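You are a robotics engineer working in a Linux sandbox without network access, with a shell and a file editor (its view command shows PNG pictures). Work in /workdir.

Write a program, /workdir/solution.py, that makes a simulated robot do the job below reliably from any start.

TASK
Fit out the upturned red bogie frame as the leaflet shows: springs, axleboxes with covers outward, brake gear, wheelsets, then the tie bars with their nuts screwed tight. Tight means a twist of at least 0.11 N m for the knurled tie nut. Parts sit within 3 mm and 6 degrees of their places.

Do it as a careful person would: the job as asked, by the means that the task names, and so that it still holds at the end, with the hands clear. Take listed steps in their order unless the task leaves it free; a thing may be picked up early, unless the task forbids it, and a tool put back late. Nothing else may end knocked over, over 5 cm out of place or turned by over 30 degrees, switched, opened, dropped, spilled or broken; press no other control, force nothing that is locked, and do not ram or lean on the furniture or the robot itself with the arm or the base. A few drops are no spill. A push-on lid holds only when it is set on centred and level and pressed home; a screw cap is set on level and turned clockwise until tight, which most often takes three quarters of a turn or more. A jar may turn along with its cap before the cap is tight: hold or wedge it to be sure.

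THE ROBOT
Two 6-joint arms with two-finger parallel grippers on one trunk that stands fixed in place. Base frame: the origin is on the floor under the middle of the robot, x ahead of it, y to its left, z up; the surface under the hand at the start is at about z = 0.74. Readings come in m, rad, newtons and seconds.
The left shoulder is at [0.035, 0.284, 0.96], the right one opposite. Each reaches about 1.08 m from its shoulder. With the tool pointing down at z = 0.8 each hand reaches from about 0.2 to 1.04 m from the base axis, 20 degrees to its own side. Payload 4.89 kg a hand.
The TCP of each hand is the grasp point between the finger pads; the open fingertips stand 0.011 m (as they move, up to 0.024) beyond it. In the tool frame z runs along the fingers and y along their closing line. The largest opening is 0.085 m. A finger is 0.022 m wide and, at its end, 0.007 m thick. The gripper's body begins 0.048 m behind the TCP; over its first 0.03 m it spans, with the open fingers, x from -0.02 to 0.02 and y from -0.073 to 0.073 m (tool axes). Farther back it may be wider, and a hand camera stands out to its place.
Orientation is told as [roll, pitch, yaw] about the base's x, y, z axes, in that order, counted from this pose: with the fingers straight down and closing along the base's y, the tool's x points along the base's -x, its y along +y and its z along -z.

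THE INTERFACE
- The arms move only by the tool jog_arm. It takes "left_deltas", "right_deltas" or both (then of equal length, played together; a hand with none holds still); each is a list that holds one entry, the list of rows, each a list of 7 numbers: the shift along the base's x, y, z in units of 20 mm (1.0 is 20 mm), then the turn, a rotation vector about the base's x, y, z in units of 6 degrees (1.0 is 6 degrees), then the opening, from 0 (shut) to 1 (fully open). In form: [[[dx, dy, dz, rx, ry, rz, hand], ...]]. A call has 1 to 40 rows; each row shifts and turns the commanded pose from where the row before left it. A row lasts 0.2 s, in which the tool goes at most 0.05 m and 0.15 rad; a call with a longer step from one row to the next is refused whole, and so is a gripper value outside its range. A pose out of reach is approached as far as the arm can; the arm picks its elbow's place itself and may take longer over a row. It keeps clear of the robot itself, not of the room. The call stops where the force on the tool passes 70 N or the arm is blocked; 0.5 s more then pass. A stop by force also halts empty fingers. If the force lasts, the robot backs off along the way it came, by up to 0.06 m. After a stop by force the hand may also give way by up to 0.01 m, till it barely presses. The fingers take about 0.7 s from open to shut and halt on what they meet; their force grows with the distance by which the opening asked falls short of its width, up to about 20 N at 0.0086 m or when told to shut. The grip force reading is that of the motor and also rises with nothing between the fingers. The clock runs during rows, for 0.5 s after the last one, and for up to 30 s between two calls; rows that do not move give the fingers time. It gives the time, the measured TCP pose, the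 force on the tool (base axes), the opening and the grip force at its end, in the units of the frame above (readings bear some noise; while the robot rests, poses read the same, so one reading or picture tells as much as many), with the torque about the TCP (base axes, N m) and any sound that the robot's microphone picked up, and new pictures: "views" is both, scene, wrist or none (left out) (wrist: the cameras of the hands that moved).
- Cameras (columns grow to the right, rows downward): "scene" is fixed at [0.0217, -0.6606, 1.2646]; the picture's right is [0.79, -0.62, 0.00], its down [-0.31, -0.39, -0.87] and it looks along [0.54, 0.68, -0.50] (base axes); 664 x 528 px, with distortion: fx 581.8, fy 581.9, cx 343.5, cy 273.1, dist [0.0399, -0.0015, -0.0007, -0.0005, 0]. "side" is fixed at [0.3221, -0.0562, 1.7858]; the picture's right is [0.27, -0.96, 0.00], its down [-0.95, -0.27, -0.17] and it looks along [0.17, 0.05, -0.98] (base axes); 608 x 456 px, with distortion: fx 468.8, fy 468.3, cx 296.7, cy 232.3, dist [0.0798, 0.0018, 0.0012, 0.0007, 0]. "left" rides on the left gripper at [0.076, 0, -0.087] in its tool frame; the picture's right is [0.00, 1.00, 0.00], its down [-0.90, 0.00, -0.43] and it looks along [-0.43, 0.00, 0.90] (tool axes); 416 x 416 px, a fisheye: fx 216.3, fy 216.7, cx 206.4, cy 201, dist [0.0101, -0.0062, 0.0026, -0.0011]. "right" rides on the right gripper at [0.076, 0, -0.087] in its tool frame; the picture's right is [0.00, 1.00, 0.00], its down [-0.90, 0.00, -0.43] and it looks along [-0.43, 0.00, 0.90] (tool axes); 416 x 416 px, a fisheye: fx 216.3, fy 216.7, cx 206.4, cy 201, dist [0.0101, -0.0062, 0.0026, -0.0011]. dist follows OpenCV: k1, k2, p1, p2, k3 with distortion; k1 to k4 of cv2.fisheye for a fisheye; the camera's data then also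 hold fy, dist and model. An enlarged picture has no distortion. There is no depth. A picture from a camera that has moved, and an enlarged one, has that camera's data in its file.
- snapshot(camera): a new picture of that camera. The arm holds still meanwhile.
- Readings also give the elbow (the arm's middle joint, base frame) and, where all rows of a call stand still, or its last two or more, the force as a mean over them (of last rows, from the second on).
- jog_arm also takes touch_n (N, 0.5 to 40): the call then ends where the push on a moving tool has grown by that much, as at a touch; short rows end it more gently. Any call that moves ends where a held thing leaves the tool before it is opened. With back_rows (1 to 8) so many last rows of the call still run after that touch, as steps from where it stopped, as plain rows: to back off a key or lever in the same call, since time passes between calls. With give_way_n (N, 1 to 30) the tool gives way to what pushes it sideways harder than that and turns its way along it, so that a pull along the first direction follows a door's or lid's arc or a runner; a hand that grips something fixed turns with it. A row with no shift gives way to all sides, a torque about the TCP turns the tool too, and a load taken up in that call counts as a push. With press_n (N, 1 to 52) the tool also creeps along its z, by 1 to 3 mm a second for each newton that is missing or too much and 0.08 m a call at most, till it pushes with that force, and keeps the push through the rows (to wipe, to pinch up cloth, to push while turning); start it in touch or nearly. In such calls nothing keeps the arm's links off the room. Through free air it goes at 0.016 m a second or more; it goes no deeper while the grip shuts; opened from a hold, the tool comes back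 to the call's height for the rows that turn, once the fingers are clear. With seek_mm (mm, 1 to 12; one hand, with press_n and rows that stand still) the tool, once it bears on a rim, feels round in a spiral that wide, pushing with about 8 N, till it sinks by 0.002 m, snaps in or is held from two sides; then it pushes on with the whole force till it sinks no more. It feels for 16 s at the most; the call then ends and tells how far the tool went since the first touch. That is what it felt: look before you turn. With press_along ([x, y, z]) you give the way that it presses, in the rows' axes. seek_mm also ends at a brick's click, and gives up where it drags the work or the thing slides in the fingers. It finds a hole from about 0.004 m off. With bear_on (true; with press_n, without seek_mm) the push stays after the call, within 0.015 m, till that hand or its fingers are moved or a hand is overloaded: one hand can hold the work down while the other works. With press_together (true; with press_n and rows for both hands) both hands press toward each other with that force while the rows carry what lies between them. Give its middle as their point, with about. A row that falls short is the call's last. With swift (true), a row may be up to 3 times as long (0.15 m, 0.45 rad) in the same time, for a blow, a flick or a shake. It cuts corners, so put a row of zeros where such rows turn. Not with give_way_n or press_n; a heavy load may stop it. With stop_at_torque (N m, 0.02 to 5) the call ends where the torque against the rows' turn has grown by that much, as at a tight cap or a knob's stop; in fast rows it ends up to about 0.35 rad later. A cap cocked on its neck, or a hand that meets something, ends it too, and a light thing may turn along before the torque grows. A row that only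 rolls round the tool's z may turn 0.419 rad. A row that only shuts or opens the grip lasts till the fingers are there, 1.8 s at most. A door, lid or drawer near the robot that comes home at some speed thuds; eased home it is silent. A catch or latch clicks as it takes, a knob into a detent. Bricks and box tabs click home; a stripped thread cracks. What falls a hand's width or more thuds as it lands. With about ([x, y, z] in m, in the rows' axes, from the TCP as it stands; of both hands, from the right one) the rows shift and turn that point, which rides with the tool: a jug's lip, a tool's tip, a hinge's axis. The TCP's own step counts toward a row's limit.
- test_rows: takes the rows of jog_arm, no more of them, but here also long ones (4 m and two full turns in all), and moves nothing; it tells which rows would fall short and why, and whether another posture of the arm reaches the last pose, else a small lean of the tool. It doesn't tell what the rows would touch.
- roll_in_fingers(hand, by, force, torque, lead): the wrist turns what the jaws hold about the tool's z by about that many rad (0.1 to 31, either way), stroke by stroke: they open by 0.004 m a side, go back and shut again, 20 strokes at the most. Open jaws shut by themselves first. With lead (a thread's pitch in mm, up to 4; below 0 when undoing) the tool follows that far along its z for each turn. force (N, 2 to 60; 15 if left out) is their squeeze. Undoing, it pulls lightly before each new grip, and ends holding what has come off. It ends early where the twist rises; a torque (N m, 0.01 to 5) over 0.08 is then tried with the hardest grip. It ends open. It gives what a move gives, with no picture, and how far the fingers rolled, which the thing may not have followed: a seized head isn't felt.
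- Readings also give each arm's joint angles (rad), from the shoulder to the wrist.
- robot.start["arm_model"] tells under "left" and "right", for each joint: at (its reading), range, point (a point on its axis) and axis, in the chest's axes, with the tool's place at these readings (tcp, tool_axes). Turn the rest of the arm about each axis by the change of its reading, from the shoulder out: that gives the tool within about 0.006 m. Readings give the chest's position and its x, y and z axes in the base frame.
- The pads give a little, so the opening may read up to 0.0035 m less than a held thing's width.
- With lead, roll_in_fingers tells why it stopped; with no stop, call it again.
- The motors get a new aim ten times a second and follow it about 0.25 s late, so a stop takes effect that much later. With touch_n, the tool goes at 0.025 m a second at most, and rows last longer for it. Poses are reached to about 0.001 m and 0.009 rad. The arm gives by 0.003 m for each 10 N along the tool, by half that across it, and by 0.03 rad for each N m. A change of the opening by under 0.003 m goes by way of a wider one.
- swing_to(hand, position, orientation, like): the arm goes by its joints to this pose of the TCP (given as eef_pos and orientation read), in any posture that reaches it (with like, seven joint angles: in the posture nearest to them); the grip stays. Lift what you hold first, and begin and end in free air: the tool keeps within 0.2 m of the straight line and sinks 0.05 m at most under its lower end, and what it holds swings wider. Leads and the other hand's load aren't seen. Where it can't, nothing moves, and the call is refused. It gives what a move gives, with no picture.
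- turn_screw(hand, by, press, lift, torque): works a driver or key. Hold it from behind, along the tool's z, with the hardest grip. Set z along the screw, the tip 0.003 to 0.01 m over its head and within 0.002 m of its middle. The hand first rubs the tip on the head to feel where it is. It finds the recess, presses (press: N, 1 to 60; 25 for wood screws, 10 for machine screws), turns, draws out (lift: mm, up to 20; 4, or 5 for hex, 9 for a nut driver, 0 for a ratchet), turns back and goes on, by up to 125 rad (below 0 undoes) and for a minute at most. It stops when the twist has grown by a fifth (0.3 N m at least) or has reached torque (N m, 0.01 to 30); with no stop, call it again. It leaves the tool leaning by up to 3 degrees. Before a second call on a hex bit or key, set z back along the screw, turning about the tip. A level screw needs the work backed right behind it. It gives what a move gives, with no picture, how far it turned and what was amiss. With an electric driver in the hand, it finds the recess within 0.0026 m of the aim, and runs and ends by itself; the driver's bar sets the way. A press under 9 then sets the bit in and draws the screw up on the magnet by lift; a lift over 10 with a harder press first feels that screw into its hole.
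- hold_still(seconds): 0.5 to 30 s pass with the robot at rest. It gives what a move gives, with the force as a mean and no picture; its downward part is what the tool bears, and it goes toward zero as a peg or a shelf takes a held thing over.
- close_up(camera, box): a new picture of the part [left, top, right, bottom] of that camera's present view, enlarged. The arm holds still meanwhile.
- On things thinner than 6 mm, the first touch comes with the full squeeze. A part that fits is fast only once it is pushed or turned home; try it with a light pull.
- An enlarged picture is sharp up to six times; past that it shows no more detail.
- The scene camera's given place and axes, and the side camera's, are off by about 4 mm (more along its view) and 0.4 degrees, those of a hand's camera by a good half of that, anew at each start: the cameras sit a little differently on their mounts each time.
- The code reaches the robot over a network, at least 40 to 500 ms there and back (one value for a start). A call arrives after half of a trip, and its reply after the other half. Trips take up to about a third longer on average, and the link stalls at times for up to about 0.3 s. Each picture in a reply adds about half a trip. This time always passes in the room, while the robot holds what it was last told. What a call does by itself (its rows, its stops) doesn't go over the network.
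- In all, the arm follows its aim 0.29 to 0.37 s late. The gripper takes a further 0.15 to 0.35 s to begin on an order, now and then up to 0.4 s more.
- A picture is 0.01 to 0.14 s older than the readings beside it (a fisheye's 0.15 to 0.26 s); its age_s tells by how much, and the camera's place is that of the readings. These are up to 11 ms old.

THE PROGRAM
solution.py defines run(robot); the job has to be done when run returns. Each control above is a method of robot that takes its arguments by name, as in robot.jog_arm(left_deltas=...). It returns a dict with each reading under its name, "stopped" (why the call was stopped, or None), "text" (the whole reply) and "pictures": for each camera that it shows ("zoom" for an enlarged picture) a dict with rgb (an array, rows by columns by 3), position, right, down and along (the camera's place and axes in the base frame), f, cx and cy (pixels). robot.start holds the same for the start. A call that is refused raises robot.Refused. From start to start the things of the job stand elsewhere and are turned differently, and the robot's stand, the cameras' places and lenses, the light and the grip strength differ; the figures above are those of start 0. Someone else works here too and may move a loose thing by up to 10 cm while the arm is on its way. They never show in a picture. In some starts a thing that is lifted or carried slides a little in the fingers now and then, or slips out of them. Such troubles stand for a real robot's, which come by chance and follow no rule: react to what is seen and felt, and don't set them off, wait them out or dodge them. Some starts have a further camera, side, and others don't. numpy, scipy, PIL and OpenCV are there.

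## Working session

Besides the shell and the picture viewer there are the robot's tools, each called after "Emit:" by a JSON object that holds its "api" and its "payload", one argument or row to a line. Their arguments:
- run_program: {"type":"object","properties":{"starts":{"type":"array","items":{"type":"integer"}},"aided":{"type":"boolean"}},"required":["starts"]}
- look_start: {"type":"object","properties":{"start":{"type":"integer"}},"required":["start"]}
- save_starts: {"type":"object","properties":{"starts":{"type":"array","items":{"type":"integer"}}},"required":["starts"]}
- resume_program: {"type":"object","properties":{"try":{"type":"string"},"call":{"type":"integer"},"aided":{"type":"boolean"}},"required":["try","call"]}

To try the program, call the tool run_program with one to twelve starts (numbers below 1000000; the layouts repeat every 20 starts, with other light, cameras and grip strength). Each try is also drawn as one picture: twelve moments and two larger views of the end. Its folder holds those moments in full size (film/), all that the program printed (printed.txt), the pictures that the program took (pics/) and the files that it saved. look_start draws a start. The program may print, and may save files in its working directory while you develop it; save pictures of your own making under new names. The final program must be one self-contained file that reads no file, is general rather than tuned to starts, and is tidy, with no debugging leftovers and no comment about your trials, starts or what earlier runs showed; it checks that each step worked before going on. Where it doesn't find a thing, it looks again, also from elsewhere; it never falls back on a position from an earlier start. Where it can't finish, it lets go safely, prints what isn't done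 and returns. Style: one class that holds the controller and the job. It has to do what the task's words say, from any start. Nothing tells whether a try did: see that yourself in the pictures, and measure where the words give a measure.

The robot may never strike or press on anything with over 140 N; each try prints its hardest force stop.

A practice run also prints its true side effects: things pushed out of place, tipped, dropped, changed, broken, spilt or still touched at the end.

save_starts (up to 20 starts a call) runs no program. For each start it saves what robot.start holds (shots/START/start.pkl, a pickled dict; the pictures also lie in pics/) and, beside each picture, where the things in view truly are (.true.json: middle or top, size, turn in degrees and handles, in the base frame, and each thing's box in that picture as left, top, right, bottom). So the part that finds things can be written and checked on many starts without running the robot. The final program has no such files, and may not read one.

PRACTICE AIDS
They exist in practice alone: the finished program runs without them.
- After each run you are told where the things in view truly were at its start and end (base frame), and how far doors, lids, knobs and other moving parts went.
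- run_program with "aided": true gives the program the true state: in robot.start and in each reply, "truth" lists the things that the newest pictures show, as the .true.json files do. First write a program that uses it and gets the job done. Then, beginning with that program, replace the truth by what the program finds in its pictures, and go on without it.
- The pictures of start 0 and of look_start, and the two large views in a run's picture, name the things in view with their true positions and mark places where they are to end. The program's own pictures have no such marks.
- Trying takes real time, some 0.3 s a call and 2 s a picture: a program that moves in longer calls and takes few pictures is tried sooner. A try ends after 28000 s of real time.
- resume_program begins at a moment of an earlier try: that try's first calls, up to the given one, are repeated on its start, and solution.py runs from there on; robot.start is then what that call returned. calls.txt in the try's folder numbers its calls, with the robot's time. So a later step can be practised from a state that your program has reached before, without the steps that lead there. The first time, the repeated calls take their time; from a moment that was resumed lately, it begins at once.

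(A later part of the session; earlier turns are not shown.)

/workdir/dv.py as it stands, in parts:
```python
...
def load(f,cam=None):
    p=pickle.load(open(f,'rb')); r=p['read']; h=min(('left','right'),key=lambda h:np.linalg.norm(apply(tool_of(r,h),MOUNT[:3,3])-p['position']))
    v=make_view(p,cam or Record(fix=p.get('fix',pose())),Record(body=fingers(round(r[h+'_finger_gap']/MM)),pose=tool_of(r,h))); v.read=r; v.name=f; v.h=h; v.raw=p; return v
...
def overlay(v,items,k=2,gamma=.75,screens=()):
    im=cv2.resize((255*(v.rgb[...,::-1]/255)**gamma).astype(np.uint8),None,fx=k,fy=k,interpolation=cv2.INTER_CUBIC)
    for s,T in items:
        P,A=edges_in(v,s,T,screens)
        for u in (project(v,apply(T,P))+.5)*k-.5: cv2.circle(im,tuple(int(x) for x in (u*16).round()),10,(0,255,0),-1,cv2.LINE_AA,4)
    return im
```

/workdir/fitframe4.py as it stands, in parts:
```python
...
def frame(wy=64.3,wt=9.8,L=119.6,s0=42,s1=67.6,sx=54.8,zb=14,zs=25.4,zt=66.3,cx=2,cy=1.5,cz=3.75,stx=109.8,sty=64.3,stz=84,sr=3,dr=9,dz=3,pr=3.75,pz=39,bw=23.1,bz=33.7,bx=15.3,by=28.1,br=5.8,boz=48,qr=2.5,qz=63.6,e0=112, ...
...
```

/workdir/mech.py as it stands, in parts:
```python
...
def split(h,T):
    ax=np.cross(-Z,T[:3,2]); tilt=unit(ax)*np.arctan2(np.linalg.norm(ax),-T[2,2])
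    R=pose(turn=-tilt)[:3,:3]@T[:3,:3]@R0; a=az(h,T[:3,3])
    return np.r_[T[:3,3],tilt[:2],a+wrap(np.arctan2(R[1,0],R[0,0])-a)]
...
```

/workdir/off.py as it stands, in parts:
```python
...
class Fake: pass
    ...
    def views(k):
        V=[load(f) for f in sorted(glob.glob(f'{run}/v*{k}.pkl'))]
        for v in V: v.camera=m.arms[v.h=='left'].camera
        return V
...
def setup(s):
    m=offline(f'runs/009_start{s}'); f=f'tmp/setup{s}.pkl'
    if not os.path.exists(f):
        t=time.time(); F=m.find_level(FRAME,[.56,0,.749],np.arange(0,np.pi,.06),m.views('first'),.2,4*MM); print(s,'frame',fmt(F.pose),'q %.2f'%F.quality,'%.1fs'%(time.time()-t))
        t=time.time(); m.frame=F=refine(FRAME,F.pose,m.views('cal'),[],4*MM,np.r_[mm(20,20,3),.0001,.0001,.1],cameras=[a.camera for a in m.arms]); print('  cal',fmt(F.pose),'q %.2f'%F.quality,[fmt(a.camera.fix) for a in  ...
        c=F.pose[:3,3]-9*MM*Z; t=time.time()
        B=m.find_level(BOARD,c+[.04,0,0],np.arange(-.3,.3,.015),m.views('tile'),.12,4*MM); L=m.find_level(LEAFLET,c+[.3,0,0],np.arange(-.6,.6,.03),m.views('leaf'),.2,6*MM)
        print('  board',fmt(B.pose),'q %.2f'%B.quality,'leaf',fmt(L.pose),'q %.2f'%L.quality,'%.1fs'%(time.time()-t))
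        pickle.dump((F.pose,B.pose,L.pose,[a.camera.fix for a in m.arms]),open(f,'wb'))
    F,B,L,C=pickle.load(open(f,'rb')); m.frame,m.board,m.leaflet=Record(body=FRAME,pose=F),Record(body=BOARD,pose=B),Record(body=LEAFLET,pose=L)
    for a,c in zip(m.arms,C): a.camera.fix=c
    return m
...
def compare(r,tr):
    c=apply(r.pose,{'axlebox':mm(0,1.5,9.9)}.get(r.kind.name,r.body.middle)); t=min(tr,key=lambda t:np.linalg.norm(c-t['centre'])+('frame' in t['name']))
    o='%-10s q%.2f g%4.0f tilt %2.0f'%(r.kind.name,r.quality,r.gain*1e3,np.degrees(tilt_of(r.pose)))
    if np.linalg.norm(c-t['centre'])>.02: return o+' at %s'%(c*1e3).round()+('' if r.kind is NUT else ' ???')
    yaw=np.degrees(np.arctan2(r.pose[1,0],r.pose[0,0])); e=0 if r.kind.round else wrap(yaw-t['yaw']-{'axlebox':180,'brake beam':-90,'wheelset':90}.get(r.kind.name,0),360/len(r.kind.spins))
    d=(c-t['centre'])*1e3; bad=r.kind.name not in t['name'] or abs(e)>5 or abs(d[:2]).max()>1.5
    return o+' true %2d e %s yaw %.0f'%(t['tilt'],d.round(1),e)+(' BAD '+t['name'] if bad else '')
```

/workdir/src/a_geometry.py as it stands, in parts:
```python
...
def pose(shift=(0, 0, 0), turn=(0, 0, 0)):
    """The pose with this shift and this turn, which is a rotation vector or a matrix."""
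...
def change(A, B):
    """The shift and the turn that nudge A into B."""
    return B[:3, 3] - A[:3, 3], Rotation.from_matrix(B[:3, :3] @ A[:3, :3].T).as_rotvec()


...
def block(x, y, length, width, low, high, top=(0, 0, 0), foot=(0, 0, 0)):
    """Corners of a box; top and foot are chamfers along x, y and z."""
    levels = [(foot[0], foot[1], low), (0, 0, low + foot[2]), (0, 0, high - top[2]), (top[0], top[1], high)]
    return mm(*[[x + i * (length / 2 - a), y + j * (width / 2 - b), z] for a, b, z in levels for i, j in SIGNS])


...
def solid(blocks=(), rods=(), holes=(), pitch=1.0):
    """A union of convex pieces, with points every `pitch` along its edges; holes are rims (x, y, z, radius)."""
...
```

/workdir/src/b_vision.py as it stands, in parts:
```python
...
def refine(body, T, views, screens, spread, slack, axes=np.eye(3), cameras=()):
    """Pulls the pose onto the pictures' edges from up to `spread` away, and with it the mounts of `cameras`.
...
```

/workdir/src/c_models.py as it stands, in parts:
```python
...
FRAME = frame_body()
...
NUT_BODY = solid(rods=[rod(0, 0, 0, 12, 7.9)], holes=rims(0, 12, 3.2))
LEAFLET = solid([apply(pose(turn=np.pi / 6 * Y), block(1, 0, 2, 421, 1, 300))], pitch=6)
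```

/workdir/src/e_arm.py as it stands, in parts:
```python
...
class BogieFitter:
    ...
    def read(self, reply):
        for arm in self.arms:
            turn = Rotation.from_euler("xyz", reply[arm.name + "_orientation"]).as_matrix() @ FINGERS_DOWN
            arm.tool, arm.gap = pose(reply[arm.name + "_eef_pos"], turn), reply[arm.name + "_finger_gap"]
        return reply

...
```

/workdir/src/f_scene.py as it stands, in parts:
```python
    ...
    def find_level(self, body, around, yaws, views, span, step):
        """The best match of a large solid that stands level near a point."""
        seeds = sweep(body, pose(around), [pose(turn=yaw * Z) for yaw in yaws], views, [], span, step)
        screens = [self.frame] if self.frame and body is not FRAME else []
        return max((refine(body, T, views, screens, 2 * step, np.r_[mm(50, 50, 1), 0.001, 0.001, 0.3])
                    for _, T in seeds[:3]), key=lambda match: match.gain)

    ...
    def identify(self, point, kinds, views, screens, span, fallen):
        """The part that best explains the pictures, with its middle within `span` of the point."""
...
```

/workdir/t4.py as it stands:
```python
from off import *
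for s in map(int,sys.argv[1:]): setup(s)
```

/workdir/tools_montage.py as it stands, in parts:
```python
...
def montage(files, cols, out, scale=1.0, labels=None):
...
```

```bash
cd /workdir && python3 - <<'E'
s=open('off.py').read()
s=s.replace("t=time.time(); m.frame=F=refine(FRAME,F.pose,m.views('cal'),[],4*MM,","t=time.time(); F=refine(FRAME,F.pose,m.views('cal'),[],8*MM,np.r_[mm(20,20,3),.0001,.0001,.1],cameras=[a.camera for a in m.arms]); m.frame=F=refine(FRAME,F.pose,m.views('cal'),[],2*MM,")
open('off.py','w').write(s)
E
sed -i 's/np.r_\[mm(50, 50, 1), 0.001, 0.001, 0.3\]/np.r_[mm(50, 50, 0.01), 1e-5, 1e-5, 0.3]/' src/f_scene.py; sed -i 's/block(1, 0, 2, 421, 1, 300)/block(1, 0, 2, 420, 5, 303)/' src/c_models.py; rm tmp/setup*; python3 t4.py 4 5 6 7 8 13 17 | grep board
cat > t5.py <<'E'
from off import *
M=[setup(s) for s in (4,5,7,13)]; V=[m.views('tile') for m in M]
for L,W in [(328,800),(329,800),(330,800),(331,800),(332,800),(330,798),(330,802),(330,804)]:
    b=solid([block(0,0,L,W,0,9)],pitch=6); print(L,W,[round(float(refine(b,m.board.pose,v,[m.frame],2*MM,np.r_[mm(50, 50, 0.01), 1e-5, 1e-5, 0.3]).quality),2) for m,v in zip(M,V)])
E
python3 t5.py
cat > t6.py <<'E'
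from off import *
rng=np.random.default_rng(0); bad=[]
for s in map(int,sys.argv[2:]):
    m=setup(s); tr=truths(s); V=[v for v in m.views('') if v.name.split('_')[-1][:-4] not in('cal','tile','first','leaf')]
    for a,b in zip(V[::2],V[1::2]):
        n=a.name.split('_')[-1][:-4]; k=[k for k in KINDS if k.name.endswith(n)][0]; t=time.time()
        r=m.identify(a.raw['target']+rng.normal(size=3)*.002,[q for q in KINDS if q.colour is k.colour and (q is k or k.colour is BRASS)],[a,b],[m.frame],.01,False)
        o=compare(r,tr); flip=[q.gain for q in m.matches if q.kind is r.kind and len(q.kind.spins)==1 and np.linalg.norm(change(q.pose,r.pose)[1])>1]; other=[q.gain for q in m.matches if q.kind is not r.kind]
        print(s,a.name.split('/')[-1][:4],o,'flip %.2f other %.2f'%(max(flip+[0])/r.gain,max(other+[0])/r.gain),'%.1fs'%(time.time()-t))
        if 'BAD' in o or '???' in o or r.quality<.45: bad+=[overlay(v,[(r.body,r.pose)],1) for v in(a,b)]
if bad: montage(bad[:24],6,f'tmp/{sys.argv[1]}.png',.7)
E
(python3 t6.py a 4 6 8 > tmp/o1 & python3 t6.py b 5 7 13 17 > tmp/o2; wait); cat tmp/o1 | cut -c1-130; grep -E 'BAD|\?\?\?' tmp/o2
```

```text
  board [649.5  50.4 740.1] [-0.   0.   0.1] q 0.71 leaf [899.9  54.3 740.1] [-0.  -0.   5.1] q 0.58 0.8s
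  board [600.3 -50.1 740.2] [ 0.  0. -0.] q 0.76 leaf [840.6 -60.7 740.2] [-0. -0.  3.] q 0.63 0.8s
  board [600.3 -49.4 739.8] [-0.  0. -0.] q 0.77 leaf [828.9 -65.6 739.9] [ 0.  -0.  -8.7] q 0.55 0.8s
  board [700.1  50.5 740.2] [-0.  0.  0.] q 0.75 leaf [916.   -5.  740.2] [ 0.  -0.   1.7] q 0.64 0.8s
  board [599.1   1.  740. ] [-0.   0.   0.1] q 0.67 leaf [843.2  18.8 740.1] [-0. -0.  2.] q 0.59 0.9s
  board [699.5  51.  740.1] [-0.   0.   0.1] q 0.83 leaf [961.1 138.5 740.1] [ 0.  -0.  -6.7] q 0.61 0.9s
  board [549.3  50.1 740.3] [-0.   0.  -0.1] q 0.73 leaf [799.1 -26.1 740.3] [ 0.   0.  -2.2] q 0.66 0.9s
328 800 [0.7, 0.73, 0.67, 0.74]
329 800 [0.73, 0.79, 0.78, 0.87]
330 800 [0.71, 0.76, 0.75, 0.83]
331 800 [0.56, 0.65, 0.59, 0.64]
332 800 [0.53, 0.56, 0.65, 0.71]
330 798 [0.6, 0.62, 0.69, 0.7]
330 802 [0.58, 0.6, 0.68, 0.76]
330 804 [0.63, 0.66, 0.69, 0.77]
4 v014 spring     q0.79 g 172 tilt  0 true  0 e [-0.2  0.5  0.4] yaw 0 flip 0.00 other 0.22 0.4s
4 v016 axlebox    q0.75 g 434 tilt  0 true  0 e [-0.6  0.8  0.3] yaw -0 flip 0.52 other 0.00 0.4s
4 v018 spring     q0.79 g 175 tilt  0 true  0 e [-0.2  0.6  0.5] yaw 0 flip 0.00 other 0.23 0.9s
4 v020 axlebox    q0.74 g 361 tilt  0 true  0 e [-0.1  0.5 -0. ] yaw 0 flip 0.57 other 0.03 0.4s
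4 v022 spring     q0.83 g 196 tilt  0 true  0 e [0.1 0.2 0.1] yaw 0 flip 0.00 other 0.29 0.9s
4 v024 axlebox    q0.79 g 423 tilt 26 true 26 e [ 0.5  0.7 -0.1] yaw 0 flip 0.44 other 0.05 0.8s
4 v026 spring     q0.82 g 185 tilt  0 true  0 e [-0.1  0.3  0.2] yaw 0 flip 0.00 other 0.28 0.4s
4 v028 axlebox    q0.77 g 453 tilt 16 true 16 e [-0.1  0.3 -0.2] yaw -0 flip 0.48 other 0.01 0.8s
4 v030 brake link q0.86 g 226 tilt  0 true  0 e [-0.1  0.3  0.7] yaw -0 flip 0.00 other 0.00 0.4s
4 v032 nut        q0.78 g  92 tilt  0 at [ 639. -387.  746.] flip 0.00 other 0.00 0.4s
4 v034 nut        q0.78 g  91 tilt  0 at [ 743. -276.  755.] flip 0.00 other 0.00 0.4s
4 v036 nut        q0.78 g  91 tilt  0 at [ 789. -182.  755.] flip 0.00 other 0.00 0.4s
4 v038 nut        q0.77 g  90 tilt  0 at [861.   4. 746.] flip 0.00 other 0.00 0.4s
4 v049 wheelset   q0.52 g 254 tilt  0 true 90 e [-0.8  0.2 -0.2] yaw -0 flip 0.00 other 0.00 0.2s
4 v051 tie bar    q0.64 g 540 tilt  0 true  0 e [-0.4  0.5  0.7] yaw 0 flip 0.00 other 0.00 0.3s
4 v053 brake beam q0.74 g 398 tilt  0 true  0 e [0.1 0.2 0.9] yaw 0 flip 0.66 other 0.00 0.2s
4 v055 wheelset   q0.48 g 174 tilt  0 true 90 e [-0.8  0.2  0.1] yaw 0 flip 0.00 other 0.00 0.2s
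4 v057 tie bar    q0.73 g 733 tilt  7 true  0 e [-0.1 -0.1  0. ] yaw 0 flip 0.00 other 0.00 0.4s
4 v059 brake beam q0.75 g 405 tilt  0 true  0 e [0.1 0.4 0.7] yaw 0 flip 0.65 other 0.00 0.2s
6 v014 spring     q0.82 g 190 tilt  0 true  0 e [ 0.2  0.1 -0.1] yaw 0 flip 0.00 other 0.28 0.8s
6 v016 axlebox    q0.84 g 564 tilt  0 true  0 e [ 0.1  0.3 -0.2] yaw -0 flip 0.56 other 0.01 0.4s
6 v018 axlebox    q0.82 g 509 tilt  0 true  0 e [-0.1  0.2  0.3] yaw -0 flip 0.56 other 0.01 0.4s
6 v020 axlebox    q0.76 g 432 tilt  0 true  0 e [ 0.4  0.7 -0.2] yaw 0 flip 0.52 other 0.00 0.4s
6 v022 spring     q0.81 g 182 tilt  0 true  0 e [-0.1  0.9  0.5] yaw 0 flip 0.00 other 0.30 0.8s
6 v024 axlebox    q0.79 g 468 tilt  0 true  0 e [-0.3  0.1 -0. ] yaw -0 flip 0.50 other 0.00 0.4s
6 v026 tie bar    q0.64 g 550 tilt  0 true  0 e [0.4 0.5 0.6] yaw -0 flip 0.00 other 0.00 0.2s
6 v028 brake link q0.83 g 211 tilt  0 true  0 e [0.3 0.2 0.3] yaw 0 flip 0.00 other 0.00 0.4s
6 v030 nut        q0.73 g  80 tilt 90 at [ 423. -305.  747.] flip 0.00 other 0.55 0.8s
6 v032 nut        q0.77 g  89 tilt  0 at [ 678. -239.  755.] flip 0.00 other 0.00 0.4s
6 v034 nut        q0.79 g  95 tilt  0 at [ 447. -223.  755.] flip 0.00 other 0.00 0.4s
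6 v036 nut        q0.79 g  96 tilt  0 at [ 473. -280.  755.] flip 0.00 other 0.00 0.4s
6 v047 spring     q0.82 g 184 tilt  0 true  0 e [0.4 0.6 0.3] yaw 0 flip 0.00 other 0.22 1.2s
6 v049 spring     q0.82 g 185 tilt  0 true  0 e [ 1.  -0.1  0. ] yaw 0 flip 0.00 other 0.20 1.0s
6 v051 wheelset   q0.47 g 155 tilt  0 true 90 e [ 0.1  0.4 -0.5] yaw -0 flip 0.00 other 0.00 0.2s
6 v053 tie bar    q0.61 g 487 tilt  0 true  0 e [0.5 0.6 0.5] yaw 0 flip 0.00 other 0.00 0.3s
6 v055 brake beam q0.67 g 320 tilt  0 true  0 e [0.4 0.1 0.4] yaw -0 flip 0.67 other 0.00 0.2s
6 v057 wheelset   q0.49 g 193 tilt  0 true 90 e [ 0.3  0.3 -0.5] yaw -0 flip 0.00 other 0.00 0.2s
6 v059 brake beam q0.73 g 389 tilt  0 true  0 e [0.9 0.1 0.7] yaw -0 flip 0.62 other 0.00 0.2s
8 v014 spring     q0.85 g 200 tilt  0 true  0 e [-0.3  0.9 -0.2] yaw 0 flip 0.00 other 0.24 0.7s
8 v016 spring     q0.68 g 170 tilt 90 true 90 e [1.4 0.5 0.4] yaw 0 flip 0.00 other 0.33 0.8s
8 v018 axlebox    q0.80 g 438 tilt  0 true  0 e [-0.   0.2 -0.1] yaw 0 flip 0.59 other 0.00 0.4s
8 v020 spring     q0.82 g 186 tilt  0 true  0 e [-0.4  0.7  0.3] yaw 0 flip 0.00 other 0.22 0.5s
8 v022 axlebox    q0.79 g 427 tilt  0 true  0 e [-0.9  0.4 -0.3] yaw -0 flip 0.55 other 0.00 0.4s
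8 v024 spring     q0.85 g 201 tilt  0 true  0 e [-0.1  0.5 -0.1] yaw 0 flip 0.00 other 0.39 0.8s
8 v026 axlebox    q0.83 g 493 tilt 30 true 30 e [-0.8  0.1 -0.4] yaw 0 flip 0.56 other 0.06 1.1s
8 v028 brake link q0.88 g 236 tilt  0 true  0 e [-0.6  0.2  0.1] yaw -0 flip 0.00 other 0.00 0.4s
8 v030 nut        q0.82 g 103 tilt  0 at [ 546. -436.  746.] flip 0.00 other 0.00 0.4s
8 v032 nut        q0.80 g  98 tilt  0 at [ 687. -349.  755.] flip 0.00 other 0.00 0.4s
8 v034 nut        q0.79 g  95 tilt  0 at [ 711. -305.  755.] flip 0.00 other 0.00 0.4s
8 v036 nut        q0.79 g  96 tilt  0 at [ 728. -262.  755.] flip 0.00 other 0.00 0.4s
8 v047 axlebox    q0.82 g 503 tilt  0 true  0 e [-1.1  0.9  0.1] yaw 0 flip 0.58 other 0.03 1.2s
8 v049 wheelset   q0.55 g 323 tilt  0 true 90 e [-1.2  0.6 -0.5] yaw -0 flip 0.00 other 0.00 0.3s
8 v051 tie bar    q0.69 g 667 tilt  0 true  0 e [-1.2  0.8  0.7] yaw -0 flip 0.00 other 0.00 0.4s
8 v053 brake beam q0.75 g 410 tilt  0 true  0 e [-1.2  0.1  0.3] yaw -0 flip 0.72 other 0.00 0.2s
8 v055 wheelset   q0.53 g 270 tilt  0 true 90 e [-1.3  0.7 -0.1] yaw -0 flip 0.00 other 0.00 0.3s
8 v057 tie bar    q0.65 g 559 tilt  0 true  0 e [-1.   0.8  0.5] yaw 0 flip 0.00 other 0.00 0.2s
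8 v059 brake beam q0.82 g 514 tilt 11 true 11 e [-0.7 -0.1  0. ] yaw -1 flip 0.75 other 0.00 0.5s
7 v057 brake beam q0.69 g 315 tilt 20 true 21 e [5.2 1.6 2.1] yaw 179 BAD blue brake beam flip 0.86 other 0.00 0.4s
```

```bash
cd /workdir && cat > t5.py <<'E'
from off import *
for s in (4,5,6,7,8,13,17):
    m=setup(s); V=m.views('cal'); o=[]
    for a in m.arms:
        F=refine(FRAME,m.frame.pose,[v for v in V if v.camera is a.camera],[],2*MM,np.r_[mm(20,20,3),.0001,.0001,.1],cameras=[a.camera]); o+=[(F.pose[:3,3]*1e3).round(1),round(F.quality,2)]
    print(s,*o)
ims=[]
for s,n,k in((7,57,BEAM),(4,57,BAR),(4,49,WHEELSET)):
    m=setup(s); V=[v for v in m.views('') if int(v.name.split('/')[-1][1:4]) in(n,n+1)]
    r=m.identify(V[0].raw['target'],[k],V,[m.frame],.01,False); ims+=[overlay(V[0],[(r.body,r.pose)],1.3)]
cam=Record(fix=pose())
for k,b,T in(('bar',BAR_BODY,pose([.642,0,.749],Z*np.pi/2)),('wheel',WHEELSET_BODY,pose([.5,.214,.78]))):
    V=[load(f'runs/003_start0/{k}{i}.pkl',cam) for i in range(3)]; r=refine(b,T,V,[],3*MM,LEVEL_SLACK,cameras=[cam]); print(r.quality)
    ims+=[overlay(V[i],[(b,r.pose)],2.6 if k=='bar' else 1.3)[slice(270,810) if k=='bar' else slice(None),slice(270,810) if k=='bar' else slice(None)] for i in((1,2) if k=='bar' else (1,))]
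montage(ims,3,'tmp/a.png')
E
python3 t5.py
```

```text
4 [604.9  50.2 749.3] 0.71 [604.6  50.3 749. ] 0.73
5 [555.4 -50.1 749.5] 0.73 [556.  -49.7 748.8] 0.7
6 [555.1 -49.7 749.2] 0.71 [555.5 -49.5 748.4] 0.69
7 [622.3  34.3 749.4] 0.75 [622.5  34.6 748.6] 0.74
8 [554.5   0.8 749.5] 0.73 [554.1   0.7 748.5] 0.76
13 [625.8  43.7 749.3] 0.75 [625.4  44.  748.8] 0.78
17 [504.5  49.9 749.3] 0.72 [505.   49.9 749.4] 0.74
0.673384725468051
0.6617742638250232
```

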